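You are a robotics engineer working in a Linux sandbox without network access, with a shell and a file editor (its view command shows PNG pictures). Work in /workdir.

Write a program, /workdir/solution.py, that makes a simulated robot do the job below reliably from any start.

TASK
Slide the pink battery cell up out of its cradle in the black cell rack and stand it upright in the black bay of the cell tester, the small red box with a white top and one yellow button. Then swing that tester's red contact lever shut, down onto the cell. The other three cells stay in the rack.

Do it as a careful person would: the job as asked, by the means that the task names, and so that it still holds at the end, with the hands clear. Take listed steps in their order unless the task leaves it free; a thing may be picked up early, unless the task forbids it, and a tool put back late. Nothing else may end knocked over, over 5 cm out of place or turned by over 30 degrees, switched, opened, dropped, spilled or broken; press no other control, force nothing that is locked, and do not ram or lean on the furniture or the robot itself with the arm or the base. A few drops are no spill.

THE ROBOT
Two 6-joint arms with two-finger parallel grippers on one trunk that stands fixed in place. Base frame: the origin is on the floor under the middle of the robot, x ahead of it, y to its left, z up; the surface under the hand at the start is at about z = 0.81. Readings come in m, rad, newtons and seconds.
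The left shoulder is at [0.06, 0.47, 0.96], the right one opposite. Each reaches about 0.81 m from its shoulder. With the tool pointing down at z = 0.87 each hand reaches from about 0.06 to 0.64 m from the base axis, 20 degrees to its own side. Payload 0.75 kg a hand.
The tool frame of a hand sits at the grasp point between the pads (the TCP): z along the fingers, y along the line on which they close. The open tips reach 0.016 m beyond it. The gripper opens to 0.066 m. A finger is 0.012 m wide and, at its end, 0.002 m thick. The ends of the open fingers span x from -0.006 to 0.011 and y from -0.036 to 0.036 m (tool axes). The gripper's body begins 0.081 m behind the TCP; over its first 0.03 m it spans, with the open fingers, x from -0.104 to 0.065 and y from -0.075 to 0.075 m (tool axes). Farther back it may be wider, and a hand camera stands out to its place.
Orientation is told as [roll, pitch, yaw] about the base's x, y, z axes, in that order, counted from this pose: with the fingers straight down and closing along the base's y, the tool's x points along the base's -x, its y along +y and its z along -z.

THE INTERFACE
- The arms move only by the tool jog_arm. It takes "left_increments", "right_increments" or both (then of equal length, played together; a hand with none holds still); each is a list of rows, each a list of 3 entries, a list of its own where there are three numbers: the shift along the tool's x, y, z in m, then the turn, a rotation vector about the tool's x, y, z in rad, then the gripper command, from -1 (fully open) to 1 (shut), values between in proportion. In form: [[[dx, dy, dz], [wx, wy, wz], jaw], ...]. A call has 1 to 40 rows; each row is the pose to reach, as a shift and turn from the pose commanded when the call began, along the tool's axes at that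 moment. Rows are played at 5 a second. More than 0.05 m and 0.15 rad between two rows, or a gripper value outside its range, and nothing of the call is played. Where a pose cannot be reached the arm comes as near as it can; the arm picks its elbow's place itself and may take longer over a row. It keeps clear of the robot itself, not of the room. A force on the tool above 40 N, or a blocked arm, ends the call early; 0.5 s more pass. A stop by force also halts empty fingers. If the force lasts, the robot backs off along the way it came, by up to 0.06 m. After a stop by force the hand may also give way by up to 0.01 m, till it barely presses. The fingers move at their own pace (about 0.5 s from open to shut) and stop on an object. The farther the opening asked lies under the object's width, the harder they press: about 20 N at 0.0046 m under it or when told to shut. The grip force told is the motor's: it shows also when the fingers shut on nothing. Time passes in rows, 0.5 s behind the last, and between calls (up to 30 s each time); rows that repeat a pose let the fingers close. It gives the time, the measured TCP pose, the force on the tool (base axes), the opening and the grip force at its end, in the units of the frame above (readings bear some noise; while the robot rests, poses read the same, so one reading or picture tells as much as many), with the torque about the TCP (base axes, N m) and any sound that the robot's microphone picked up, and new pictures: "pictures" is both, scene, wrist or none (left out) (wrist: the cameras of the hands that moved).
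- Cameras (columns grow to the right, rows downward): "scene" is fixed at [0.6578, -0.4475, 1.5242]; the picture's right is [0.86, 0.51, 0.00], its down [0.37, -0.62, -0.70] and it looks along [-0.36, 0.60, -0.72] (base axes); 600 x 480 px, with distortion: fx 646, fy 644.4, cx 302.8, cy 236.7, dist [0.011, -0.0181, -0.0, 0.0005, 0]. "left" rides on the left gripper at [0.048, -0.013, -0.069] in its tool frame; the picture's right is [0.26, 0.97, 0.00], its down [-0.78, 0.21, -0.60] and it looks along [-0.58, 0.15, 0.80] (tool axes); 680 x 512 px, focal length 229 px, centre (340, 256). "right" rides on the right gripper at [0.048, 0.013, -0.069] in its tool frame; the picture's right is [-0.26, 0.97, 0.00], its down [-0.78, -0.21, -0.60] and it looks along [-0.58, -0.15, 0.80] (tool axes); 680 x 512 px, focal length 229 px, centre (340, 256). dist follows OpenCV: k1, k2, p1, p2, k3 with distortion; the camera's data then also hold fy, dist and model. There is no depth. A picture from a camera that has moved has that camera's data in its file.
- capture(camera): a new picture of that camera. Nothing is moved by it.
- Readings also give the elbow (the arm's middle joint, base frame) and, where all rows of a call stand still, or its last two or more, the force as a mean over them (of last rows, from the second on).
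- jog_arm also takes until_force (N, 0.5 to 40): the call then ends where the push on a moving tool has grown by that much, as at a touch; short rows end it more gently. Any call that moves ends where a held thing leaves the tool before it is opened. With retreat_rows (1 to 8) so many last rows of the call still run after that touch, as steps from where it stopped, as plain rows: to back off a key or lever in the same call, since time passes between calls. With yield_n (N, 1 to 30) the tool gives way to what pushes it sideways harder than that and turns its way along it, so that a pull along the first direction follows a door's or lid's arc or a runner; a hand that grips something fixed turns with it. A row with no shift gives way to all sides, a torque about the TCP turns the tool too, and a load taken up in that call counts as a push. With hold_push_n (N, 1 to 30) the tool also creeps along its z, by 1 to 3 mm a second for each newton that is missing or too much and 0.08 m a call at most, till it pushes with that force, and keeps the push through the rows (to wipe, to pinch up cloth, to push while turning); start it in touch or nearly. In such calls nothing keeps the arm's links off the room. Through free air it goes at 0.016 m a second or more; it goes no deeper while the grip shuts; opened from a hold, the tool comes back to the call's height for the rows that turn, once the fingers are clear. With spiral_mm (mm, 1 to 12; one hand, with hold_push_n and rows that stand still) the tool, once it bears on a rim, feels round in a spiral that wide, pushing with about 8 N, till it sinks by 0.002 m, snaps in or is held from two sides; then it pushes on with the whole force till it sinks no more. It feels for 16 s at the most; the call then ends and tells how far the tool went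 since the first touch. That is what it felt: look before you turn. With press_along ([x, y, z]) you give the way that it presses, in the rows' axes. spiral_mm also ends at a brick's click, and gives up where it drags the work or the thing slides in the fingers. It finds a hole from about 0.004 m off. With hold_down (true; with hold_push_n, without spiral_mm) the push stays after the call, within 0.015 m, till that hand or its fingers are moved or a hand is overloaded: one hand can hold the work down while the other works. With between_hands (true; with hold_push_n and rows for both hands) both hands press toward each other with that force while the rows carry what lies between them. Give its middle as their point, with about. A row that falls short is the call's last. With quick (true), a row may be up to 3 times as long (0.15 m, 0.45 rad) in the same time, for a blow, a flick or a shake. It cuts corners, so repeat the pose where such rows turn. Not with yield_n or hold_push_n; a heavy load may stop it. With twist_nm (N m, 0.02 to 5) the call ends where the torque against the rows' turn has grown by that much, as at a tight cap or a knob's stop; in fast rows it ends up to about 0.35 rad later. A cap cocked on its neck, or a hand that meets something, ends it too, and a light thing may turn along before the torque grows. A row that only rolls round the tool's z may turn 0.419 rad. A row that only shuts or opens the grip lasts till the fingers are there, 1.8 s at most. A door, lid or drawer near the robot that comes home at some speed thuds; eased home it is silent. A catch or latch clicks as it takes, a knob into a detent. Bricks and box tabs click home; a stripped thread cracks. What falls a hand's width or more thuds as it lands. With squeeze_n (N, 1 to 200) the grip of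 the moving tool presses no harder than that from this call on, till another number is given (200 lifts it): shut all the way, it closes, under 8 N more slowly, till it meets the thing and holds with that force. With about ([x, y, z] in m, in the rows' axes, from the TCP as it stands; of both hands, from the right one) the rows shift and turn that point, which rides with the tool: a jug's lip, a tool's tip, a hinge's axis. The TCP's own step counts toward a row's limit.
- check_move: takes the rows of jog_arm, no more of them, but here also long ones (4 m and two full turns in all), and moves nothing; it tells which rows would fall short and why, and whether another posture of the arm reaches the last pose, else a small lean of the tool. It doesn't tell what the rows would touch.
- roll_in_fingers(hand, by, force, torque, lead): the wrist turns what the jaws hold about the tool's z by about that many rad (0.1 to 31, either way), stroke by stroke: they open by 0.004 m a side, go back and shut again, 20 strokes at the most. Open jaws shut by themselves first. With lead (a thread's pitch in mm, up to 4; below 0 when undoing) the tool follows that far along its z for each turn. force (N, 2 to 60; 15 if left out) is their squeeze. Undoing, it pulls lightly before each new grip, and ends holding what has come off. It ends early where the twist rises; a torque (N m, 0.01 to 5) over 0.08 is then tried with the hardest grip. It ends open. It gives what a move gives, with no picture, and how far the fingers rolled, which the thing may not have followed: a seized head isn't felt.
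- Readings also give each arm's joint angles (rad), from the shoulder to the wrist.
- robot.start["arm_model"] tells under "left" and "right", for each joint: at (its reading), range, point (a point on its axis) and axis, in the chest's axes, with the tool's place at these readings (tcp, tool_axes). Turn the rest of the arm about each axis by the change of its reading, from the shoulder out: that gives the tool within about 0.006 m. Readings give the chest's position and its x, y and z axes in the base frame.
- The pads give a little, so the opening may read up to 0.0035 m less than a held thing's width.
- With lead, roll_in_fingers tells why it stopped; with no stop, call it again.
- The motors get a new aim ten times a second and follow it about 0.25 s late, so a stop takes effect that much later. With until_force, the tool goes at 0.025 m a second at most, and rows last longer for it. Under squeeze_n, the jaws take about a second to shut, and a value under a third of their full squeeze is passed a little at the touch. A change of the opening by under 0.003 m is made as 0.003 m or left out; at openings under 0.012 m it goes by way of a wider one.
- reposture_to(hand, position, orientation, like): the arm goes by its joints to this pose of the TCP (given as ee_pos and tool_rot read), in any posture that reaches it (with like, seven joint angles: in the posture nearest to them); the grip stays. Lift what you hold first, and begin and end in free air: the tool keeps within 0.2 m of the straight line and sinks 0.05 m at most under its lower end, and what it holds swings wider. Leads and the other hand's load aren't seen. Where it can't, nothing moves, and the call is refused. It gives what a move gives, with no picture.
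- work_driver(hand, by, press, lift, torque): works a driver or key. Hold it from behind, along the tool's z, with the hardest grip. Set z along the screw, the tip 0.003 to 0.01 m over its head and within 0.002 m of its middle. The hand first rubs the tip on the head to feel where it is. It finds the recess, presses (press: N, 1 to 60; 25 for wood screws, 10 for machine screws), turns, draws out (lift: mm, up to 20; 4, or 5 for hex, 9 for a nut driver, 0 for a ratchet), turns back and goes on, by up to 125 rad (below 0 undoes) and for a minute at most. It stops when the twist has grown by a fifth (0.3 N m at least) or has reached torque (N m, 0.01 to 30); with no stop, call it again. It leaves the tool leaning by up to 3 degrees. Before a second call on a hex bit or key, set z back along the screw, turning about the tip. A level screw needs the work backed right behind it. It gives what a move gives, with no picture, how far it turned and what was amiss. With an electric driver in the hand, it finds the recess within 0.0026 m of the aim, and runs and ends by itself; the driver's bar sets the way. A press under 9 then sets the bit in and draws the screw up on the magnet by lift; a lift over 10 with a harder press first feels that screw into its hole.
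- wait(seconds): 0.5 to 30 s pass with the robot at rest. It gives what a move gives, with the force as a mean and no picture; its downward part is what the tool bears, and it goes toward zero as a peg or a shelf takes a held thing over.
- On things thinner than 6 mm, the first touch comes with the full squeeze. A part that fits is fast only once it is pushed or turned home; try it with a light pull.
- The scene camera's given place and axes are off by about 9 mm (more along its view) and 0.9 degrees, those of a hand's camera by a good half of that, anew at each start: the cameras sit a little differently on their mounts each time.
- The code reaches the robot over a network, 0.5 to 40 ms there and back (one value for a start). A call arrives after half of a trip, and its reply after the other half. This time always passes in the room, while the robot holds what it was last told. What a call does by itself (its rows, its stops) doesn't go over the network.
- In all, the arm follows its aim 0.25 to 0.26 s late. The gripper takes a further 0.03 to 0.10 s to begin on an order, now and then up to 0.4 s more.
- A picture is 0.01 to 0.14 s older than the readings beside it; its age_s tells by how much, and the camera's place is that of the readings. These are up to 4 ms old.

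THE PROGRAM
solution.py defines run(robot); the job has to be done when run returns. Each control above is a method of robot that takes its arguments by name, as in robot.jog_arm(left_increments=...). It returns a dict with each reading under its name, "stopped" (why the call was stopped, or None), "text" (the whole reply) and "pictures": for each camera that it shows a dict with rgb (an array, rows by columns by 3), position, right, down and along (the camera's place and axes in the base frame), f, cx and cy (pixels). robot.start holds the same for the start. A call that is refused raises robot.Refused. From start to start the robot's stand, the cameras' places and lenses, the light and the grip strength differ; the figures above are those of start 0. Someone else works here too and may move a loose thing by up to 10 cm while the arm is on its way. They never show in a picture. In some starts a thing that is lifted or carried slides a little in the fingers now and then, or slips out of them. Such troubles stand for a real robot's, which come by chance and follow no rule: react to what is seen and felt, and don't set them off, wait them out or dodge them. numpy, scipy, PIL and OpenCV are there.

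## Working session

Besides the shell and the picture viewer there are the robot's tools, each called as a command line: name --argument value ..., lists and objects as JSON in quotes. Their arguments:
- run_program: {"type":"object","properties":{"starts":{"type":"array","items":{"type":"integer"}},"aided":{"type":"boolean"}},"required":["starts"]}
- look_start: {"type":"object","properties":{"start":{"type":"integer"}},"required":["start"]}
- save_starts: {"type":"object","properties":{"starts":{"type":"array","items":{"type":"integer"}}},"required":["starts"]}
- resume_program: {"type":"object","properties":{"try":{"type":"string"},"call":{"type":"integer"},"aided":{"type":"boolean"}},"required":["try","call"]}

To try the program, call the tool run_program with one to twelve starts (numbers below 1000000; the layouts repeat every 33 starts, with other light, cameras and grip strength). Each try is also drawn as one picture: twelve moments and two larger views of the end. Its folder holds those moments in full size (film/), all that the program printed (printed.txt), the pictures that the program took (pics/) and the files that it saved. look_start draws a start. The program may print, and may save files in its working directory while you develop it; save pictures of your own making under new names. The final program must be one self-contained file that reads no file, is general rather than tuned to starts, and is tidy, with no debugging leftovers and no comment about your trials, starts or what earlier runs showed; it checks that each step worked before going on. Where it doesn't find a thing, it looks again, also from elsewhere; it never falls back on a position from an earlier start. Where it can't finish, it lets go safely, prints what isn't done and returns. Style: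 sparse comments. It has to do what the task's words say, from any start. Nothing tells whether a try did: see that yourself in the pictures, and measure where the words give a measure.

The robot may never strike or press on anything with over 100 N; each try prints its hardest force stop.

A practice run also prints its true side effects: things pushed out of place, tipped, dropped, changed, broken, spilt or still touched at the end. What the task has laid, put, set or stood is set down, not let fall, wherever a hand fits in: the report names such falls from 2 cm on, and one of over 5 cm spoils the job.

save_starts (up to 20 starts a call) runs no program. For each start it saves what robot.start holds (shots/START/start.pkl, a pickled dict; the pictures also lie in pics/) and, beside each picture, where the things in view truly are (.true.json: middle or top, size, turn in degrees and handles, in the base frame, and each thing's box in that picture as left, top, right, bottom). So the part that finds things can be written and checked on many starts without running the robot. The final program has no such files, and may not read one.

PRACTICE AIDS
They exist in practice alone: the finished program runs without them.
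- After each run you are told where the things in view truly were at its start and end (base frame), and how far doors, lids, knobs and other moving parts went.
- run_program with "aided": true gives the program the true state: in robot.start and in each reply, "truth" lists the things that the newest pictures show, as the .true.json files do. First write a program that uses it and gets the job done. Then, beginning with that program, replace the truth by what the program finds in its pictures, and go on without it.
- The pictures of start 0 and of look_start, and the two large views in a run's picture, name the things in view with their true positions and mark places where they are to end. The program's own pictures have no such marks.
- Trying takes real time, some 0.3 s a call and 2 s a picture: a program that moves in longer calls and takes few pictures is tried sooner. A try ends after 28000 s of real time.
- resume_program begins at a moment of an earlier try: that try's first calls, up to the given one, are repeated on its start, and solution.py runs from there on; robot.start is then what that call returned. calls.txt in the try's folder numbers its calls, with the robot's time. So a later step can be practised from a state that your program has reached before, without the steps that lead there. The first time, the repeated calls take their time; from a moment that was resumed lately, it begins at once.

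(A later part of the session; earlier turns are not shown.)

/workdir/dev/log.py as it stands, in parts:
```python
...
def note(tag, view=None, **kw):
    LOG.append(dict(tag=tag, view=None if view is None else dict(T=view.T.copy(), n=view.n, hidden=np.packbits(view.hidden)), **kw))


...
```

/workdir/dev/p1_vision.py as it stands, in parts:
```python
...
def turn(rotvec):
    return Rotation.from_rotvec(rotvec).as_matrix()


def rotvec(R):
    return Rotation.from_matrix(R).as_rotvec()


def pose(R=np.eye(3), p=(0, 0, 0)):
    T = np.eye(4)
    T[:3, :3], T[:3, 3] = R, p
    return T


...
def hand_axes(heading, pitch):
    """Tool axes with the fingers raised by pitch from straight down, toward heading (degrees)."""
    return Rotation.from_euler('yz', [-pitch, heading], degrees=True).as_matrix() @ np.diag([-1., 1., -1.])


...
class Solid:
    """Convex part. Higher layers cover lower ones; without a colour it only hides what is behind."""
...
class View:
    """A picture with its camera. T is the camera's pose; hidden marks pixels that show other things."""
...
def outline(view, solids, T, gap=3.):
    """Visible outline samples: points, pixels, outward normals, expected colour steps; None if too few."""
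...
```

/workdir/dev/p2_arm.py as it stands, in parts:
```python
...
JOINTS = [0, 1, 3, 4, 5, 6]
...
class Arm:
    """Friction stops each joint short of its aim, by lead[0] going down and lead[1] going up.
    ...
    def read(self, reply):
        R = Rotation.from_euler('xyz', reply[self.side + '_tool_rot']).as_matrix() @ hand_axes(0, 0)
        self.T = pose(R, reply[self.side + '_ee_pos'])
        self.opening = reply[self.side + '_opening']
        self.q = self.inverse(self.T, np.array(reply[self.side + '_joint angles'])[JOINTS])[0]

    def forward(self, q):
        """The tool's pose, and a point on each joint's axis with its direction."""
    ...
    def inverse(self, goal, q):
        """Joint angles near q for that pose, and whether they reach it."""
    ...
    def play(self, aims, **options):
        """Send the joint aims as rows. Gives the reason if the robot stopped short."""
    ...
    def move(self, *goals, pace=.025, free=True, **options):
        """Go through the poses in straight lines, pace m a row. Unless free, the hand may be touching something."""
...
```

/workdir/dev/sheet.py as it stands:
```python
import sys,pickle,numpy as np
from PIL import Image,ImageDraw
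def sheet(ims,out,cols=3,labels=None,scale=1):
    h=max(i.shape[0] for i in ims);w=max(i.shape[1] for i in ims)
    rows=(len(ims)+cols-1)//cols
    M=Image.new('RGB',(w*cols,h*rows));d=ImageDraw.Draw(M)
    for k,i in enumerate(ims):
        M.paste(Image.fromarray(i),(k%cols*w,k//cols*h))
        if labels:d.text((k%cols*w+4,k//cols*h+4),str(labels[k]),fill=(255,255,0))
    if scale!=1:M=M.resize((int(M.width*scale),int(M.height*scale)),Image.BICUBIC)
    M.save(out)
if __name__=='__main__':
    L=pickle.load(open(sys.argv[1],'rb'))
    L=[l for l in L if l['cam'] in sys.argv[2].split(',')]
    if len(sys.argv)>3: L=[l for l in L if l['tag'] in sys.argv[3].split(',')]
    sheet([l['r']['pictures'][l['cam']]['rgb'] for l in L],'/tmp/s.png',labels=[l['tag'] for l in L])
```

```bash
cd /workdir && cut -c1-200 runs/005_start1/printed.txt | head -60
cat > dev/show.py <<'E'
import sys,pickle,numpy as np,cv2
sys.path.insert(0,'/workdir/dev')
from p1_vision import *
from sheet import sheet
def load(run):
    import glob
    return pickle.load(open(glob.glob(f'/workdir/runs/{run}*/log.pkl')[0],'rb'))
def pic(L,n):
    return list(L['calls'][n][2]['pictures'].values())[0]
def over(L,note,scale=1,crop=None):
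    v=View(pic(L,note['view']['n']));v.T=note['view']['T']
    v.hidden=np.unpackbits(note['view']['hidden']).reshape(v.hidden.shape)>0
    im=np.uint8(v.rgb)
    if scale!=1: im=cv2.resize(im,None,fx=scale,fy=scale,interpolation=cv2.INTER_CUBIC)
    s=outline(v,[Solid(*a) for a in note['solids']],note['T'])
    if s is not None:
        for x in s[1]: cv2.circle(im,tuple(int(c) for c in np.round((x+.5)*scale-.5)),0 if scale<2 else 1,(0,255,0),-1)
    return im
if __name__=='__main__':
    L=load(sys.argv[1])
    caps=[i for i,c in enumerate(L['calls']) if c[0]=='capture']
    print(caps)
    ns=[int(a) for a in sys.argv[2].split(',')] if len(sys.argv)>2 and sys.argv[2]!='all' else caps
    ims=[]
    for n in ns:
        im=pic(L,n)['rgb'].copy()
        for nt in L['notes']:
            if nt['view'] and nt['view']['n']==n and 'solids' in nt:
                o=over(L,nt);m=(o==[0,255,0]).all(2);im[m]=o[m]
        ims.append(im[:330,100:620] if len(sys.argv)<=3 else im)
    sheet(ims,'/tmp/s.png',cols=3,labels=ns)
E
python3 dev/show.py 005_start1
```

```text
True True [550.9 -29.6 820.7] [533.1 151.1 818.5] 1
2 move err mm [-1.9 -2.   2.3] deg [ 1.  -0.1  0. ] lead [ 18.6  12.9  -3.5 -20.8  -1.7  19.6] [ 5.  42.  18.   2.2  8.5  6. ] F [10.8, 5.5, 9.2]
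3 move err mm [-0.9  0.1 -5.4] deg [0.3 0.5 0.1] lead [-0.4 -8.1 -3.9 -2.1  0.6 -3.5] [ 5.8 42.  18.   5.5  8.5  6. ] F [1.3, -3.1, 8.0]
True True {1: (200, 105, 160), 0: (68.12747192382812, 125.97037506103516, 193.93585205078125), 2: (54.586936950683594, 146.5850067138672, 83.03156280517578), 5: (123.38306427001953, 91.46603393554688,
5 move err mm [ 0.5 -1.4  0.5] deg [ 0.  -0.1 -0.1] lead [-1.1 -9.8  0.4 -2.5  0.5 -0.6] [ 6.5 42.  18.   5.5  8.5  6. ] F [3.2, -3.5, 5.6]
  track rack with the pink cell 0.88 [11.8 17.7  4.2] [-0.4  1.5  3.4]
{1: (200, 105, 160), 0: (68.12747192382812, 125.97037506103516, 193.93585205078125), 2: (54.586936950683594, 146.5850067138672, 83.03156280517578), 5: (123.38306427001953, 91.46603393554688, 155.52053
7 move err mm [-0.1 -0.5 -0.2] deg [-0.1  0.3  0.1] lead [ -2.1  -9.6   2.9 -10.2   3.3   3.6] [ 5.  42.  18.   5.5 11.1  6. ] F [-10.0, 9.7, 6.5]
  track rack with the pink cell 0.85 [ 1.5 -0.9  1.9] [-0.4  1.2  3.7]
10 move err mm [-0.9  0.9 -0.7] deg [-0.3 -0.  -0.3] lead [  0.5  -7.2  -6.    8.    5.6 -15.8] [ 5.  42.  18.   7.2  8.5  6. ] F [-11.4, 8.4, 4.8]
11 move err mm [ 1.  -0.5  0.6] deg [0.2 0.1 0.1] lead [ 0.4 -7.9 -2.3 -3.8  6.  -0.7] [ 4.7 40.7 10.5  2.2  9.3  2.4] F [-9.9, 11.8, 4.7]
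12 move err mm [ 1.7 -0.9  2.5] deg [-0.1 -0.4  0.1] lead [ 0.4 -8.   1.1 -4.8  3.9  0.6] [ 4.7 40.9 17.3  4.3  5.   5. ] F [12.2, -9.4, -9.0]
13 move err mm [ 0.1 -0.2  0.7] deg [ 0.1 -0.2  0. ] lead [ 0.4 -8.   1.4 -4.4  1.4  1.1] [ 4.7 40.9 18.   3.3  9.9  5.9] F [10.4, -9.0, -7.7]
14 move err mm [-0.8  0.7 -1.1] deg [-0.1  0.3  0.3] lead [  0.2  -8.    0.9 -11.6   1.8   1.8] [ 5.1 40.9 16.9  2.2  9.1  7.3] F [6.8, -6.1, -6.7]
15 move err mm [ 0.9 -1.   1.5] deg [-0.1 -0.1  0.1] lead [  0.2  -8.    3.6 -15.    1.6   6.8] [ 5.1 40.9 11.3  7.2  8.5  7.8] F [-3.2, 4.1, -5.4]
16 move err mm [ 1.  -1.4  1.8] deg [ 0.1 -0.5 -0.4] lead [-0.1 -8.   4.6 -3.7  1.6  3.9] [ 5.7 40.9 13.2  2.2  8.5  2.4] F [9.6, -10.0, -7.0]
  track rack with the pink cell 0.74 [ 0.2 -2.2  0.5] [-0.6  1.8  3.8]
18 move err mm [-0.6  1.3 -0.8] deg [-0.1  0.2  0.4] lead [ -0.1  -7.7   3.5 -11.6   1.1   4.9] [ 5.7 40.4 15.5  5.5  9.5  6. ] F [-2.3, 2.4, -8.8]
19 move err mm [-0.8 -1.5 -1.1] deg [ 0.   0.3 -0.8] lead [-0.1 -7.7  1.8 -0.3 11.   2.4] [ 5.7 40.4 18.8  2.2  3.4  7.8] F [-3.3, 1.9, -8.1]
20 move err mm [ 0.1  0.4 -0. ] deg [ 0.1 -0.2  0.4] lead [-1.1 -8.9  3.  -7.6  2.9  3.6] [ 3.6 38.1 16.5  2.2  3.4  5.4] F [-9.5, 10.4, 4.6]
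opening 0.0167
  track rack with the pink cell 0.74 [-0.5 -0.5 -0.3] [-0.6  1.7  3.6]
23 move err mm [-0.6  0.8 -0.6] deg [-0.1 -0.1 -0. ] lead [-1.1 -8.9  3.  -7.6  2.9  3.6] [ 3.6 38.1 16.5  2.2  3.4  5.4] F [11.6, -11.6, -9.6]
opening 0.0167
25 move err mm [-0.8  0.4  0.1] deg [-0.1  0.  -0. ] lead [-1.1 -8.9  3.  -7.6  2.9  3.6] [ 3.6 38.1 16.5  2.2  3.4  5.4] F [-2.9, 1.1, -8.7]
opening 0.0167
27 move err mm [-0.7 -0.2 -1.3] deg [-0.1  0.  -0. ] lead [-1.1 -8.9  3.  -7.6  2.9  3.6] [ 3.6 38.1 16.5  2.2  3.4  5.4] F [-2.7, 0.8, -10.8]
opening 0.0167
29 move err mm [-0.1  0.8 -0.8] deg [-0.1  0.  -0. ] lead [-1.1 -8.9  3.  -7.6  2.9  3.6] [ 3.6 38.1 16.5  2.2  3.4  5.4] F [-3.4, 1.5, -9.9]
opening 0.0167
31 move err mm [-0.2  1.1 -1.1] deg [ 0.3 -0.4  0.2] lead [ -3.5 -13.4   0.4   1.8  -7.1  -5. ] [ 5.  42.  18.   5.5  8.5  6. ] F [-9.8, 18.4, 1.4]
  track cell tester 0.85 [ 6.2 10.9 -3.5] [-0.5  2.6  2.4]
33 move err mm [ 0.3  0.3 -1. ] deg [-0.   0.1 -0.3] lead [ -1.1 -11.9  -4.8   3.1  -0.8  -5.3] [ 5.  42.  18.   2.9  3.4  6.6] F [-12.8, 16.6, 3.2]
34 move err mm [ 0.6 -1.1  0.1] deg [-0.1  0.1 -0.3] lead [ -0.5 -12.5  -2.9  -0.3   2.   -1.4] [ 6.2 40.9 14.2  2.2  8.9  2.4] F [-10.2, 17.9, 1.4]
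35 move err mm [-0.1  1.  -0.2] deg [0.3 0.1 0.1] lead [ -0.4 -12.3  -2.8  -2.7  -0.1   2.7] [ 6.4 40.7 14.4  7.   4.8  7.8] F [7.2, -8.6, -6.7]
  track cell tester 0.83 [ 0.8 -0.5  1.2] [-0.5  2.6  2.5]
37 move err mm [ 0.3  0.7 -0. ] deg [0.1 0.3 0.4] lead [ -0.3 -14.6   5.6 -15.8  -3.4  13.4] [ 5.  42.  18.   5.5 11.1  6. ] F [-13.5, 17.8, 1.9]
38 move err mm [-1.   0.3 -2.4] deg [-0.1  0.1 -0.3] lead [ -0.2 -13.8  -0.4  -8.2   1.3   2.8] [ 5.2 40.5  7.2  2.2  3.4  2.4] F [14.3, -20.8, -5.9]
39 move err mm [-0.9  0.1 -0.7] deg [ 0.2  0.  -0.4] lead [ -0.2 -12.2  -4.5  -6.1   4.2   4. ] [ 5.2 43.6 15.3  6.3  9.3  2.4] F [-12.7, 18.9, 0.8]
40 move err mm [-0.5  1.  -1.1] deg [-0.2  0.1  0.3] lead [ -0.2 -12.   -6.4  -6.    3.3  -4.5] [ 5.2 44.  19.1  6.6  7.5  2.4] F [-10.2, 14.2, 2.8]
41 move err mm [ 1.  -1.7  4.2] deg [-0.1 -0.1 -0.1] lead [ -0.2 -12.   -0.5  -6.    2.3   9.6] [ 5.2 44.   7.3  6.6  9.5  2.4] F [-7.3, 11.2, 1.4]
42 move err mm [ 0.4 -0.7  0.8] deg [-0.5 -0.3  0. ] lead [ -0.2 -11.8  -2.5   3.2   4.3  -7.2] [ 5.2 44.4  7.2  2.2  5.5  2.4] F [3.1, -5.3, 5.0]
43 move err mm [-1.   0.4 -1.5] deg [ 0.3  0.4 -0. ] lead [ -0.2 -11.8  -3.1  -5.8   3.7   2.8] [ 5.2 44.4  8.5  2.2  4.4  2.4] F [-7.4, 12.4, 0.0]
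  track cell tester 0.82 [ 0.1 -1.9  1.8] [-0.7  2.7  2.3]
46 move err mm [ 0.5  0.9 -1.7] deg [ 0.5 -0.   0.3] lead [ -0.2 -14.6   0.2  -5.1  -0.9   4.2] [ 5.2 38.9  7.2  2.2 11.1  5.2] F [-8.5, 11.8, 2.9]
47 move err mm [ 0.2 -1.2 -1.3] deg [-0.2 -0.  -0.1] lead [ -0.2 -16.5   1.2  -3.4   1.1  -0.2] [ 5.2 42.8  9.2  5.6  7.2  2.4] F [11.9, -18.5, -6.1]
48 move err mm [-0.3 -0.7  1.7] deg [-0.3 -0.  -0.1] lead [ -0.2 -14.8   0.6  -3.7   2.5  -1.4] [ 5.2 39.2  8.1  5.  10.1  4.7] F [15.0, -20.1, -6.7]
49 move err mm [-0.3  0.9 -0. ] deg [ 0.4 -0.   0.2] lead [ -0.2 -14.9   0.6  -4.   -1.1   1.7] [ 5.2 39.   8.1  5.4  3.4  2.4] F [-12.5, 17.6, 2.3]
50 move err mm [-0.4  1.  -0.1] deg [0.4 0.1 0.2] lead [ -0.6 -14.9   0.6  -4.   -4.4   5.3] [ 5.9 39.   8.1  5.4  9.9  7.8] F [-10.0, 13.5, 0.2]
51 move err mm [ 0.5 -0.7 -0.4] deg [-0.1  0.1 -0.2] lead [  0.1 -14.9   0.6  -6.5  -1.8   8.9] [ 4.6 39.   8.1  7.2  4.8  7.8] F [-8.4, 9.1, 0.2]
52 move err mm [ 0.7 -1.3  1.3] deg [-0.6 -0.3  0. ] lead [  0.2 -15.    1.3  -0.5   0.4  -3.2] [ 4.6 39.3  9.5  2.2  9.2  2.4] F [14.0, -17.0, -7.0]
  track cell tester 0.83 [0.1 0.  0.1] [-0.7  2.7  2.4]
[1, 4, 6, 8, 17, 22, 24, 26, 28, 30, 32, 36, 44, 45, 53]
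```

View /tmp/s.png

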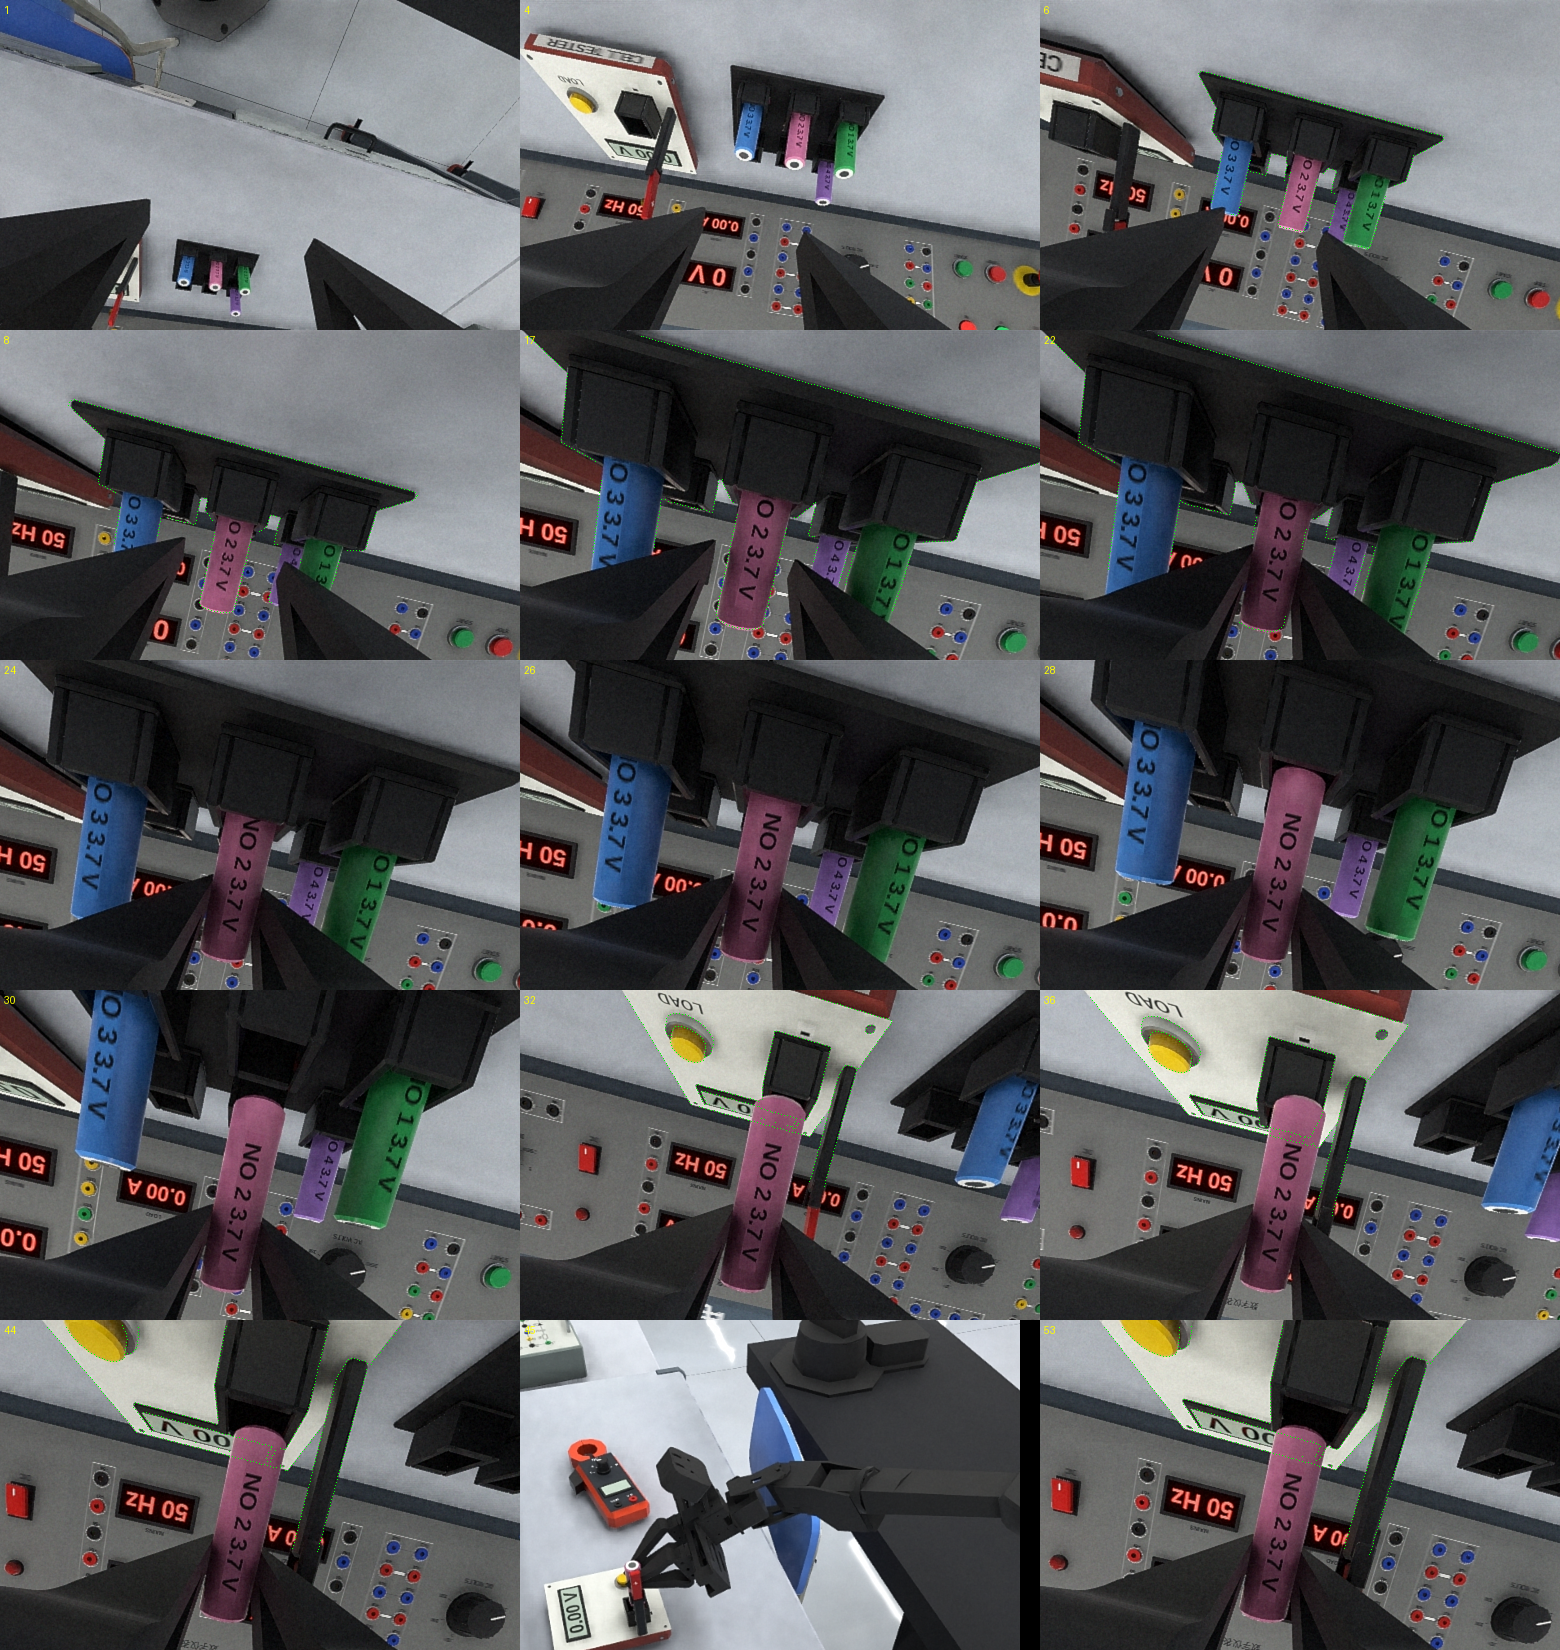

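```bash
cd /workdir && cat > dev/j1.py <<'E'
import sys;sys.path.insert(0,'/workdir');sys.path.insert(0,'/workdir/dev')
import numpy as np,pickle
from show import load
ns={};exec(open('/workdir/dev/p1_vision.py').read()+open('/workdir/dev/p2_arm.py').read(),ns);globals().update(ns)
np.set_printoptions(precision=1,suppress=True,linewidth=220,formatter={'float':lambda x:'%6.1f'%x})
L=load(sys.argv[1]);side=sys.argv[2]
class R:pass
r=R();r.start=L['calls'][0][2]
a=Arm(r,side);C=a.T.copy();aim=a.q.copy()
for i,(name,kw,rep) in enumerate(L['calls']):
    if name=='jog_arm' and side+'_increments' in kw:
        rows=kw[side+'_increments'];q0=a.q.copy();aim0=aim
        C=C@pose(turn(rows[-1][1]),rows[-1][0]);a.read(rep)
        aim=a.inverse(C,a.q)[0]
        print('%3d'%i,'%2d'%len(rows),'daim',(aim-aim0)*1e3,'dq',(a.q-q0)*1e3,'lag',(aim-a.q)*1e3,'rd',(np.array(rep[side+'_joint angles'])[JOINTS]-a.q)*1e3 if len(sys.argv)>3 else '')
E
python3 dev/j1.py 005_start1 left 1
```

```text
  3  9 daim [  -6.8  -32.7  405.0 -612.2 -774.8  227.6] dq [  -3.5  -45.5  399.9 -607.3 -771.1  228.1] lag [  -3.3   12.9    5.1   -4.9   -3.7   -0.5] rd [  -0.1   -0.0   -0.6   -1.5    2.2    1.0]
  5  7 daim [   0.3  203.6  346.6 -1186.2 -133.0 1258.4] dq [   1.3  205.3  342.2 -1185.8 -141.4 1255.5] lag [  -4.3   11.2    9.4   -5.3    4.7    2.4] rd [  -0.4   -1.3    1.1    1.3   -0.4   -0.5]
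  7  5 daim [ -87.3  128.3  -94.0 -120.7    2.1   85.8] dq [ -87.0  128.1  -78.5 -113.0   -2.0   81.5] lag [  -4.6   11.4   -6.1  -13.0    8.8    6.6] rd [  -0.4   -0.4    0.6   -2.6    0.5    2.0]
  9  3 daim [   0.0   -0.0   -0.0    0.0   -0.0   -0.0] dq [  -0.0    1.5   -0.6   -9.5    3.6    7.7] lag [  -4.6    9.9   -5.5   -3.5    5.2   -1.0] rd [  -0.3   -2.0    0.2   -0.1   -2.1   -0.7]
 10  6 daim [ -51.8   49.2  -99.2    7.0  -48.0  -63.4] dq [ -54.4   45.3  -89.6   -8.1  -44.2  -45.7] lag [  -2.0   13.8  -15.0   11.6    1.4  -18.8] rd [   0.0   -0.2   -1.2    3.9    1.1   -3.0]
 11  3 daim [   7.6    2.4   -9.0   19.1   12.1  -19.4] dq [   2.9    3.7  -16.4   33.4    2.8  -36.3] lag [   2.7   12.4   -7.6   -2.7   10.6   -1.9] rd [   1.1    0.0    1.2   -1.4    1.3    1.3]
 12  3 daim [  -1.1  -42.0   18.0  -16.5    0.8   19.3] dq [   0.2   -1.1    0.7  -12.2    5.0   14.3] lag [   1.4  -28.4    9.7   -7.0    6.4    3.1] rd [   1.0   -0.8    0.5    0.8   -0.7   -1.0]
 13  3 daim [  -0.4    7.6    6.8   -2.1   -9.3    2.6] dq [   1.0    0.3    6.1   -3.0    0.6    1.7] lag [  -0.1  -21.0   10.4   -6.0   -3.5    4.0] rd [  -0.1   -1.1    1.5   -3.2   -1.3    3.3]
 14  3 daim [  -3.4   -0.0    0.7    4.3   -4.8    0.9] dq [  -1.1   -0.3    1.9    8.7   -5.6   -0.5] lag [  -2.4  -20.8    9.3  -10.5   -2.7    5.4] rd [   1.0   -0.8   -0.4    3.1   -0.7   -2.2]
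 15  3 daim [   0.7   -0.0  -18.0  -10.0    9.9    1.4] dq [   0.4   -0.3   -6.7   -1.9    1.3   -3.9] lag [  -2.2  -20.5   -2.0  -18.5    5.9   10.7] rd [   0.6   -0.6    1.3   -2.0   -0.0    0.7]
 16  3 daim [  -1.1    0.1   16.9   -5.8   -2.3    5.3] dq [  -0.3    0.6    3.6  -19.5    2.7   10.9] lag [  -2.9  -21.0   11.2   -4.8    0.9    5.1] rd [  -1.1   -1.1    0.7   -1.5   -0.7    1.8]
 18  3 daim [   1.4   -8.8  -22.9   43.6  -18.4  -33.6] dq [  -0.4   -1.9   -7.5   47.7  -13.8  -30.4] lag [  -1.1  -27.9   -4.2   -8.9   -3.6    1.9] rd [  -0.7   -1.2    1.2   -3.1    1.1    2.1]
 19  3 daim [   0.5    8.1   -2.2  -11.7   -0.9   -0.8] dq [  -1.2   -0.7    1.1  -19.2  -13.8    2.6] lag [   0.5  -19.1   -7.6   -1.4    9.3   -1.5] rd [   0.5   -0.5   -2.0    3.0    2.0   -2.5]
 20  3 daim [   3.9   32.8   -3.4   15.1   16.3   -3.4] dq [   3.7    3.5   -5.7   20.2   21.0   -5.8] lag [   0.7   10.1   -5.3   -6.5    4.6    0.9] rd [  -0.2   -2.0    0.7    0.8   -1.0    0.3]
 21  3 daim [  -0.0   -0.0    0.0   -0.0   -0.0    0.0] dq [   0.2    0.9   -3.2    6.5   -0.1   -9.4] lag [   0.5    9.3   -2.1  -13.0    4.7   10.3] rd [  -0.4   -0.9   -0.1    1.3    1.0   -1.2]
 23  4 daim [  -4.6  -52.3   21.4   -2.1  -13.7   -3.4] dq [  -1.8  -15.7   13.5  -16.0   -8.9   11.6] lag [  -2.4  -27.3    5.8    0.8   -0.1   -4.7] rd [   0.4    0.8   -0.6    1.3    1.0    0.2]
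 25  4 daim [   0.2  -12.3  -17.3   19.0   -4.0  -26.5] dq [   0.3  -14.3   -2.3   23.9   -6.2  -27.4] lag [  -2.4  -25.3   -9.3   -4.1    2.1   -3.8] rd [   0.0    1.1   -0.3   -1.6    2.2    2.6]
 27  6 daim [  -1.3  -24.2   -2.5   34.7   -7.5  -43.6] dq [   0.2  -19.9   -4.2   32.4   -6.1  -40.7] lag [  -3.9  -29.7   -7.6   -1.8    0.8   -6.7] rd [  -0.1   -2.0   -0.1   -1.0   -0.7    0.3]
 29  8 daim [  -1.1  -35.2   -5.8   54.9   -9.7  -68.4] dq [  -3.8  -37.0   -4.9   53.7  -11.9  -69.3] lag [  -1.2  -27.9   -8.5   -0.5    3.0   -5.9] rd [  -0.3   -1.1   -0.2   -0.6    0.2   -0.4]
 31 17 daim [ 286.6  219.3 -480.5  492.9  208.2 -433.2] dq [ 286.4  183.9 -480.4  487.9  214.1 -431.1] lag [  -1.0    7.6   -8.5    4.5   -2.9   -7.9] rd [  -0.8    0.1   -1.8    0.5    1.1   -0.3]
 33  6 daim [ -42.8   55.9  -43.2  -10.0  -28.3   -9.4] dq [ -40.2   54.5  -38.0   -7.2  -28.8   -8.6] lag [  -3.6    9.1  -13.8    1.7   -2.5   -8.6] rd [  -0.6   -0.4    1.2   -1.3   -0.1    1.4]
 34  3 daim [   7.4    1.5   -5.2    5.5   12.3   -0.6] dq [   1.2    2.5   -8.9    6.4    3.4   -6.7] lag [   2.6    8.0  -10.0    0.8    6.5   -2.6] rd [   0.2   -1.9    0.1    1.3   -1.5   -0.9]
 35  3 daim [   1.2  -42.0   18.0   -6.0    5.5    8.5] dq [   1.1   -1.4    3.6    1.1    9.6   -0.6] lag [   2.7  -32.7    4.4   -6.2    2.3    6.6] rd [   1.1   -0.6   -1.5    0.3    2.9   -0.3]
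 37  6 daim [ -53.8  101.9 -128.6   42.0  -32.6  -87.8] dq [ -48.2   62.9 -120.8   48.9  -21.4  -91.7] lag [  -2.8    6.4   -3.4  -13.1   -8.9   10.4] rd [   0.4   -1.4    0.4    2.3    0.3   -1.6]
 38  3 daim [   5.8  -43.6   24.6  -19.4   -6.4   17.6] dq [   0.5   -3.1   18.1  -23.2  -14.9   24.0] lag [   2.4  -34.0    3.2   -9.3   -0.4    4.0] rd [  -0.2   -2.3    1.3    0.5   -2.9   -2.6]
 39  3 daim [  -0.9   42.0  -18.6   11.5   11.8  -14.8] dq [   0.2   -1.6   -3.4    5.2    2.5  -13.5] lag [   1.3    9.6  -12.1   -3.0    8.8    2.8] rd [  -0.4    1.3   -2.3    2.3    1.6   -3.1]
 40  3 daim [  -0.0    3.1   -8.1    4.1    5.9    3.5] dq [   0.0    2.7   -4.2    3.8    7.7    9.6] lag [   1.3   10.0  -15.9   -2.7    7.1   -3.3] rd [  -0.5    0.6    0.9   -3.5    0.9    1.3]
 41  3 daim [  -0.0   -9.0   -3.8   -1.4   -9.3  -10.8] dq [  -0.0   -0.8  -15.6    9.0    0.2  -22.5] lag [   1.3    1.7   -4.2  -13.1   -2.4    8.4] rd [  -0.4    1.3    0.5   -1.5    0.7    0.8]
 42  3 daim [  -0.0    9.4   19.1   -4.9   -2.0   16.5] dq [  -0.0    0.8   13.8  -20.2   -6.0   30.9] lag [   1.2   10.4    1.1    2.1    1.5   -6.0] rd [  -0.4    0.6   -1.3   -0.3    1.6   -0.1]
 43  3 daim [  -0.0   -9.2   -9.2   13.6    9.5  -19.3] dq [   0.4    0.4   -0.8   20.4    5.1  -26.9] lag [   0.8    0.8   -7.3   -4.7    5.9    1.6] rd [  -0.8    0.2   -0.5    0.2   -0.4   -1.2]
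 46  3 daim [  -0.1   15.4   -5.0  -11.9  -10.4   14.7] dq [   0.1   11.3   -8.9  -10.4    1.9    9.5] lag [   0.6    4.9   -3.4   -6.2   -6.4    6.8] rd [   0.0   -1.1    1.3   -0.4   -2.4    0.3]
 47  3 daim [  -0.2  -44.4   11.1    2.8   -7.9    2.8] dq [   0.0   -1.7    1.9   -2.7  -11.7    8.7] lag [   0.3  -37.9    5.8   -0.7   -2.5    1.0] rd [  -0.0   -1.5   -0.6    2.3    1.4   -1.4]
 48  3 daim [  -0.3   -3.9    2.0    3.4   11.0   -8.3] dq [   0.1   -7.4    3.1    4.0    0.9   -3.6] lag [  -0.0  -34.4    4.7   -1.3    7.6   -3.7] rd [  -0.1   -1.0    0.4    0.4    0.4    0.2]
 49  3 daim [  -0.4   42.8   -9.2   -5.6    2.9   -2.2] dq [   0.6    3.7   -1.1   -0.1   10.0   -6.4] lag [  -1.0    4.7   -3.4   -6.7    0.5    0.5] rd [  -0.7   -0.8   -0.6    2.5   -1.5   -2.4]
 50  3 daim [  -2.8   -7.1   -0.0    0.6  -10.4    6.5] dq [  -0.3   -0.5    0.1    3.1   -0.5   -2.1] lag [  -3.5   -1.9   -3.5   -9.2   -9.4    9.2] rd [  -0.4   -0.3   -0.6    0.4   -1.0   -0.2]
 51  3 daim [  -0.7   -0.0   -0.1   -1.0   -6.5    6.2] dq [  -2.1    1.5   -2.3   -0.1  -11.7    2.6] lag [  -2.2   -3.5   -1.3  -10.1   -4.2   12.8] rd [   0.6   -1.8    1.7    0.5   -1.3   -0.9]
 52  3 daim [   5.9  -32.1    8.3   -3.5    9.9    3.7] dq [   1.3   -0.9    0.9  -12.0    0.7   18.5] lag [   2.5  -34.7    6.1   -1.6    5.0   -2.0] rd [  -0.7   -0.9    0.8    0.5   -2.0   -2.3]
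```

```bash
cd /workdir && cat > dev/j2.py <<'E'
import sys;sys.path.insert(0,'/workdir');sys.path.insert(0,'/workdir/dev')
import numpy as np,pickle
from show import load
ns={};exec(open('/workdir/dev/p1_vision.py').read()+open('/workdir/dev/p2_arm.py').read(),ns);globals().update(ns)
np.set_printoptions(precision=1,suppress=True,linewidth=220,formatter={'float':lambda x:'%6.1f'%x})
L=load(sys.argv[1]);side=sys.argv[2]
class R:pass
r=R();r.start=L['calls'][0][2]
a=Arm(r,side);M0=None
for i,(name,kw,rep) in enumerate(L['calls']):
    if name=='jog_arm': a.read(rep);last=rep
    if name=='capture' and side in rep['pictures']:
        p=rep['pictures'][side];v=View(p);M=inv(a.T)@v.T
        if i==1: print({k:p[k] for k in p if k!='rgb'});continue
        qr=np.array(last[side+'_joint angles'])[JOINTS];M2=inv(a.forward(qr)[0])@v.T
        if M0 is None:M0=M;print(last[side+'_tool_rot'],last[side+'_ee_pos'],last[side+'_joint angles'])
        D=M@inv(M0);D2=M2@inv(M0)
        print(i,D[:3,3]*1e3,rotvec(D[:3,:3])*1e3,'| joints',D2[:3,3]*1e3,rotvec(D2[:3,:3])*1e3)
for conv in (0,1,2):
  a=Arm(r,side);C=a.T.copy();aim=a.q.copy();out=[];q0=a.q
  for i,(name,kw,rep) in enumerate(L['calls']):
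    if name=='jog_arm' and side+'_increments' in kw:
        rows=kw[side+'_increments'];Rm=a.T[:3,:3]
        if conv==0:C=C@pose(turn(rows[-1][1]),rows[-1][0])
        elif conv==1:C=pose(turn(Rm@rows[-1][1])@C[:3,:3],C[:3,3]+Rm@rows[-1][0])
        else:C=pose(C[:3,:3]@turn(rows[-1][1]),C[:3,3]+Rm@rows[-1][0])
        a.read(rep);q=np.array(rep[side+'_joint angles'])[JOINTS]
        aim=a.inverse(C,a.q)[0];out.append(np.r_[aim-q,q-q0]);q0=q
  out=np.array(out)*1e3
  print(conv)
  for j in range(6):
    up=out[:,6+j]>3;dn=out[:,6+j]<-3
    print('  ',j,'up %.1f(%.1f) dn %.1f(%.1f)'%(out[up,j].mean(),out[up,j].std(),out[dn,j].mean(),out[dn,j].std()),up.sum(),dn.sum())
E
python3 dev/j2.py 005_start1 left; sed -n 5,25p runs/005_start1/calls.txt | tr '\n' ';'
```

```text
{'position': array([   0.3,    0.1,    1.1]), 'right': array([  -0.3,    1.0,    0.0]), 'down': array([   0.8,    0.2,    0.6]), 'along': array([   0.6,    0.2,   -0.8]), 'f': 228.8, 'cx': 340.0, 'cy': 256.0, 'age_s': 0.025, 'n': 1}
[-0.016, -0.653, -0.086] [0.4236, 0.1625, 0.9922] [0.88, 0.131, 0.0, 1.775, -0.609, 0.833, 1.114]
4 [   0.0    0.0   -0.0] [  -0.0   -0.0   -0.0] | joints [   0.3   -0.4    0.1] [   2.1    0.5    0.3]
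6 [   0.2    0.4   -0.0] [   1.1    0.9   -0.8] | joints [   0.2   -0.0    0.2] [   1.7    0.1   -0.0]
8 [  -0.1    0.2   -0.1] [   2.8   -0.9    0.0] | joints [   0.2    0.1   -0.1] [   2.2    0.5    0.0]
17 [  -0.0    0.3    0.0] [   2.1    0.3   -0.5] | joints [   0.4   -0.1    0.0] [   1.9    0.7    0.9]
22 [   0.1    0.2   -0.3] [   0.7    0.5   -0.8] | joints [   0.6   -0.2   -0.2] [   2.1    1.4   -0.2]
24 [   0.2    0.1   -0.1] [   0.5    0.2   -0.7] | joints [   0.0    0.1   -0.2] [   1.4    0.2    0.2]
26 [  -0.0    0.1    0.0] [   1.2   -1.0   -1.1] | joints [   0.0   -0.1   -0.2] [   2.4    0.7   -0.3]
28 [  -0.2    0.4    0.0] [   1.7    0.4   -0.4] | joints [   0.9    0.7    0.4] [   0.2    2.0    0.4]
30 [   0.2    0.1    0.0] [   1.3    0.4   -0.6] | joints [   0.9    0.1    0.2] [   1.1    1.8   -0.6]
32 [   0.1    0.2    0.2] [   0.9    0.7   -0.5] | joints [   0.9   -0.0    0.0] [   2.0    1.6    1.1]
36 [   0.2    0.1   -0.1] [  -0.5   -0.0   -1.2] | joints [   0.9    0.4    0.5] [   0.6    1.6   -0.4]
44 [  -0.1    0.4    0.4] [   0.9    0.2   -1.0] | joints [   0.1    0.1    0.1] [   1.1    0.2   -1.5]
53 [  -0.0    0.2    0.2] [   2.2    0.7    0.0] | joints [   0.1    0.1    0.2] [   0.8    0.2   -1.6]
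0
   0 up 0.7(0.8) dn -2.8(1.1) 3 6
   1 up 9.7(3.0) dn -23.0(14.9) 9 7
   2 up 6.1(2.9) dn -7.4(3.6) 8 15
   3 up -5.7(5.8) dn -4.0(5.6) 14 16
   4 up 4.4(4.1) dn -0.8(4.0) 9 16
   5 up 1.0(4.0) dn -0.4(7.8) 14 16
1
   0 up 3.5(2.4) dn -0.7(2.2) 3 6
   1 up 18.6(2.6) dn -16.6(12.2) 9 7
   2 up -4.1(6.4) dn -21.1(6.1) 8 15
   3 up 7.1(8.0) dn 8.4(7.7) 14 16
   4 up 8.7(3.5) dn 3.0(4.1) 9 16
   5 up -3.8(6.2) dn -6.9(11.0) 14 16
2
   0 up 2.4(2.1) dn -1.6(1.8) 3 6
   1 up 17.2(2.5) dn -17.7(12.6) 9 7
   2 up -0.9(5.0) dn -17.4(5.7) 8 15
   3 up -1.4(7.1) dn 0.2(6.3) 14 16
   4 up 4.6(3.9) dn -0.5(4.1) 9 16
   5 up -1.5(4.9) dn -4.3(10.1) 14 16
5 10.4 s jog_arm;6 10.4 s capture;7 13.2 s jog_arm;8 13.2 s capture;9 14.7 s jog_arm;10 16.4 s jog_arm;11 17.6 s jog_arm;12 18.7 s jog_arm;13 19.9 s jog_arm;14 21.0 s jog_arm;15 22.2 s jog_arm;16 23.3 s jog_arm;17 23.3 s capture;18 24.6 s jog_arm;19 25.8 s jog_arm;20 26.9 s jog_arm;21 28.3 s jog_arm;22 28.3 s capture;23 29.8 s jog_arm;24 29.8 s capture;25 31.2 s jog_arm;
```

```bash
cd /workdir && python3 - <<'E'
import pickle,numpy as np
np.set_printoptions(precision=1,suppress=True,linewidth=200)
for n in (1,5):
  L=pickle.load(open(f'runs/004_start{n}/log.pkl','rb'))
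  for l in L[:10]:
    s=l['cam'];r=l['last'];print(n,s,l['tag'],r[s+'_joint angles'],r[s+'_ee_pos'],r[s+'_tool_rot'],r[s+'_force'])
from sys import path;path.insert(0,'dev')
from show import load
L=load('005_start1')
for i in (7,9,10,11,12,13,14,15,16,18,19,20,21):
    r=L['calls'][i][2];print(i,r['time'],r['left_joint angles'],r['left_ee_pos'],r['left_force'],r['left_torque'])
print(L['calls'][9][2]['text'])
print(np.array([np.r_[a,b]*1e3 for a,b,c in L['calls'][10][1]['left_increments']]))
E
```

```text
1 left jaw [0.347, 0.218, 0.0, 1.609, 0.005, 1.311, 0.347] [0.449, 0.3282, 0.9638] [-0.005, -0.002, 0.002] [-3.3, 0.4, 3.3]
1 left jaw [0.344, 0.218, 0.0, 1.609, 0.01, 1.306, 0.34] [0.4502, 0.3284, 0.964] [-0.013, -0.005, 0.002] [-2.4, -0.3, 2.4]
1 left jaw [0.344, 0.218, 0.0, 1.609, 0.01, 1.306, 0.34] [0.4502, 0.3284, 0.964] [-0.013, -0.005, 0.002] [-2.0, -0.1, 2.6]
1 left jaw [0.344, 0.218, 0.0, 1.609, 0.01, 1.306, 0.34] [0.4502, 0.3284, 0.964] [-0.013, -0.005, 0.002] [-3.2, -0.5, 2.3]
1 left jaw [0.344, 0.218, 0.0, 1.609, 0.01, 1.306, 0.34] [0.4502, 0.3284, 0.964] [-0.013, -0.005, 0.002] [-1.4, -0.2, 2.8]
1 right jaw [0.6, 0.403, 0.0, 1.332, -0.005, 1.396, 0.595] [0.4489, -0.2049, 0.9642] [0.002, -0.012, 0.007] [-17.3, -12.4, -6.0]
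1 right jaw [0.602, 0.403, 0.0, 1.332, -0.005, 1.396, 0.595] [0.4486, -0.2045, 0.9642] [0.002, -0.012, 0.007] [-8.4, -5.2, -0.5]
1 right jaw [0.602, 0.403, 0.0, 1.332, -0.005, 1.396, 0.595] [0.4485, -0.2044, 0.9642] [0.002, -0.012, 0.007] [-12.6, -9.2, -2.5]
1 right jaw [0.602, 0.403, 0.0, 1.332, -0.003, 1.396, 0.595] [0.4484, -0.2044, 0.9639] [0.002, -0.012, 0.007] [-12.3, -9.6, -2.8]
1 right jaw [0.602, 0.403, 0.0, 1.332, -0.003, 1.396, 0.595] [0.4483, -0.2043, 0.9639] [0.003, -0.01, 0.007] [-6.9, -5.1, -0.2]
5 left jaw [0.342, 0.216, 0.0, 1.607, 0.009, 1.312, 0.342] [0.4493, 0.3291, 0.9654] [-0.01, -0.003, 0.004] [-1.2, -0.1, 4.6]
5 left jaw [0.342, 0.216, 0.0, 1.609, 0.009, 1.309, 0.342] [0.4497, 0.3292, 0.9654] [-0.01, -0.005, 0.004] [0.8, 0.6, 4.3]
5 left jaw [0.342, 0.216, 0.0, 1.607, 0.01, 1.309, 0.342] [0.4496, 0.3289, 0.965] [-0.012, -0.003, 0.004] [-3.3, 0.5, 2.6]
5 left jaw [0.342, 0.216, 0.0, 1.609, 0.01, 1.307, 0.342] [0.4504, 0.3291, 0.9652] [-0.013, -0.007, 0.003] [2.6, -0.9, 7.0]
5 left jaw [0.34, 0.216, 0.0, 1.609, 0.012, 1.307, 0.339] [0.4505, 0.3294, 0.9652] [-0.014, -0.005, 0.004] [1.4, -0.9, 5.4]
5 right jaw [0.604, 0.4, 0.0, 1.326, -0.003, 1.398, 0.604] [0.4486, -0.2025, 0.9669] [0.007, -0.017, 0.0] [-16.4, -12.8, -4.2]
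5 right jaw [0.604, 0.401, 0.0, 1.325, -0.003, 1.398, 0.604] [0.4488, -0.2024, 0.9669] [0.007, -0.017, 0.0] [-16.4, -11.7, -4.3]
5 right jaw [0.604, 0.401, 0.0, 1.325, -0.003, 1.398, 0.604] [0.4487, -0.2024, 0.9669] [0.007, -0.017, 0.0] [-9.8, -6.2, -1.9]
5 right jaw [0.604, 0.401, 0.0, 1.325, -0.003, 1.398, 0.604] [0.4487, -0.2024, 0.9669] [0.007, -0.017, 0.0] [-9.9, -7.2, -1.5]
5 right jaw [0.604, 0.401, 0.0, 1.325, -0.003, 1.398, 0.604] [0.4487, -0.2024, 0.9669] [0.007, -0.017, 0.0] [-10.8, -7.8, -2.2]
7 13.2 [0.794, 0.464, 0.0, 2.04, -1.909, 0.688, 2.452] [0.49, 0.2031, 0.8616] [-10.0, 9.7, 6.5] [-0.19, 0.39, -0.13]
9 14.7 [0.794, 0.464, 0.0, 2.039, -1.916, 0.689, 2.457] [0.4907, 0.2026, 0.8622] [-10.7, 8.7, 4.4] [-0.01, 0.04, -0.11]
10 16.4 [0.74, 0.511, 0.0, 1.948, -1.92, 0.648, 2.409] [0.5205, 0.2026, 0.8621] [-11.4, 8.4, 4.8] [0.12, -0.27, 0.29]
11 17.6 [0.744, 0.515, 0.0, 1.934, -1.892, 0.651, 2.377] [0.5224, 0.2012, 0.8634] [-9.9, 11.8, 4.7] [-0.09, 0.14, -0.21]
12 18.7 [0.744, 0.513, 0.0, 1.934, -1.902, 0.654, 2.389] [0.5231, 0.2008, 0.8653] [12.2, -9.4, -9.0] [-0.18, 0.4, -0.2]
13 19.9 [0.744, 0.513, 0.0, 1.941, -1.909, 0.654, 2.395] [0.5215, 0.2015, 0.8635] [10.4, -9.0, -7.7] [0.09, -0.22, 0.27]
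14 21.0 [0.744, 0.513, 0.0, 1.941, -1.894, 0.649, 2.389] [0.5206, 0.2024, 0.8617] [6.8, -6.1, -6.7] [0.15, -0.33, 0.25]
15 22.2 [0.744, 0.513, 0.0, 1.936, -1.901, 0.651, 2.388] [0.5223, 0.2007, 0.8643] [-3.2, 4.1, -5.4] [-0.2, 0.38, -0.22]
16 23.3 [0.742, 0.513, 0.0, 1.939, -1.92, 0.653, 2.4] [0.5224, 0.2003, 0.8646] [9.6, -10.0, -7.0] [0.1, -0.25, 0.32]
18 24.6 [0.742, 0.511, 0.0, 1.932, -1.874, 0.641, 2.37] [0.5216, 0.201, 0.8628] [-2.3, 2.4, -8.8] [0.16, -0.24, 0.1]
19 25.8 [0.742, 0.511, 0.0, 1.93, -1.887, 0.628, 2.368] [0.5214, 0.1982, 0.8625] [-3.3, 1.9, -8.1] [0.11, -0.17, 0.05]
20 26.9 [0.745, 0.513, 0.0, 1.927, -1.869, 0.646, 2.365] [0.5223, 0.2001, 0.8636] [-9.5, 10.4, 4.6] [-0.17, 0.29, -0.38]
21 28.3 [0.745, 0.515, 0.0, 1.923, -1.862, 0.648, 2.354] [0.5227, 0.1999, 0.8637] [-8.0, 10.1, 6.3] [-0.16, 0.36, -0.25]
time: 14.7
left_ee_pos: [0.4907, 0.2026, 0.8622]
left_tool_rot: [-0.026, -1.058, -0.005]
left_force: [-10.7, 8.7, 4.4]
left_mean force: [-9.39, 8.7, 5.64]
left_torque: [-0.01, 0.04, -0.11]
left_opening: 0.0319
left_gripper_force: 0.1
left_joint angles: [0.794, 0.464, 0.0, 2.039, -1.916, 0.689, 2.457]
left_elbow: [0.192, 0.3359, 1.201]
right_ee_pos: [0.3281, -0.362, 1.0822]
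right_tool_rot: [0.017, -0.356, 0.344]
right_force: [9.3, 6.1, 7.8]
right_mean force: [10.04, 5.59, 8.35]
right_torque: [-0.25, 0.36, -0.06]
right_opening: 0.0661
right_gripper_force: 0.0
right_joint angles: [0.379, -0.461, 0.0, 1.984, 0.007, 1.264, 0.03]
right_elbow: [-0.015, -0.5, 1.2551]
left joints allow a turn about the tool's z of: [5.411, -0.524]
chest position: [0.0, 0.0001, 0.9601]
chest axes: [[1.0, 0.0, 0.0], [0.0, 1.0, 0.0], [0.0, 0.0, 1.0]]
[[  1.3  -1.3   0.3   6.3   4.8   1.9]
 [ -2.6  -1.3   7.    4.7   4.1   2.2]
 [ -6.4  -1.3  13.6   3.    3.4   2.6]
 [-10.2  -1.3  20.2   1.4   2.7   2.9]
 [-14.1  -1.2  26.9  -0.2   2.    3.3]
 [-14.1  -1.2  26.9  -0.2   2.    3.3]]
```

```bash
cd /workdir && cat > dev/e4.py <<'E'


def run(robot):
    a = Arm(robot, 'left')
    a.jaw = .02
    goal = pose(hand_axes(-5, 62), [.51, .02, .97])
    a.move(pose(hand_axes(-5, 62), [.47, .05, 1.0]), goal)
    for k in range(4):
        a.read(robot.wait(seconds=.5))
    for k in range(4):
        a.play([a.aim])
    for j in (3, 4, 5, 0, 2):
        for s in [1] * 7 + [-1] * 12 + [1] * 5:
            a.play([a.aim + np.eye(6)[j] * s * (.002 if j == 0 else .004)])
    for j in (3,):
        for s in [1] * 4 + [-1] * 6 + [1] * 2:
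            a.play([a.aim + np.eye(6)[j] * s * .008] * 3)
E
cat dev/p1_vision.py dev/p2_arm.py dev/e4.py dev/log.py > solution.py
```

```text
(no output)
```

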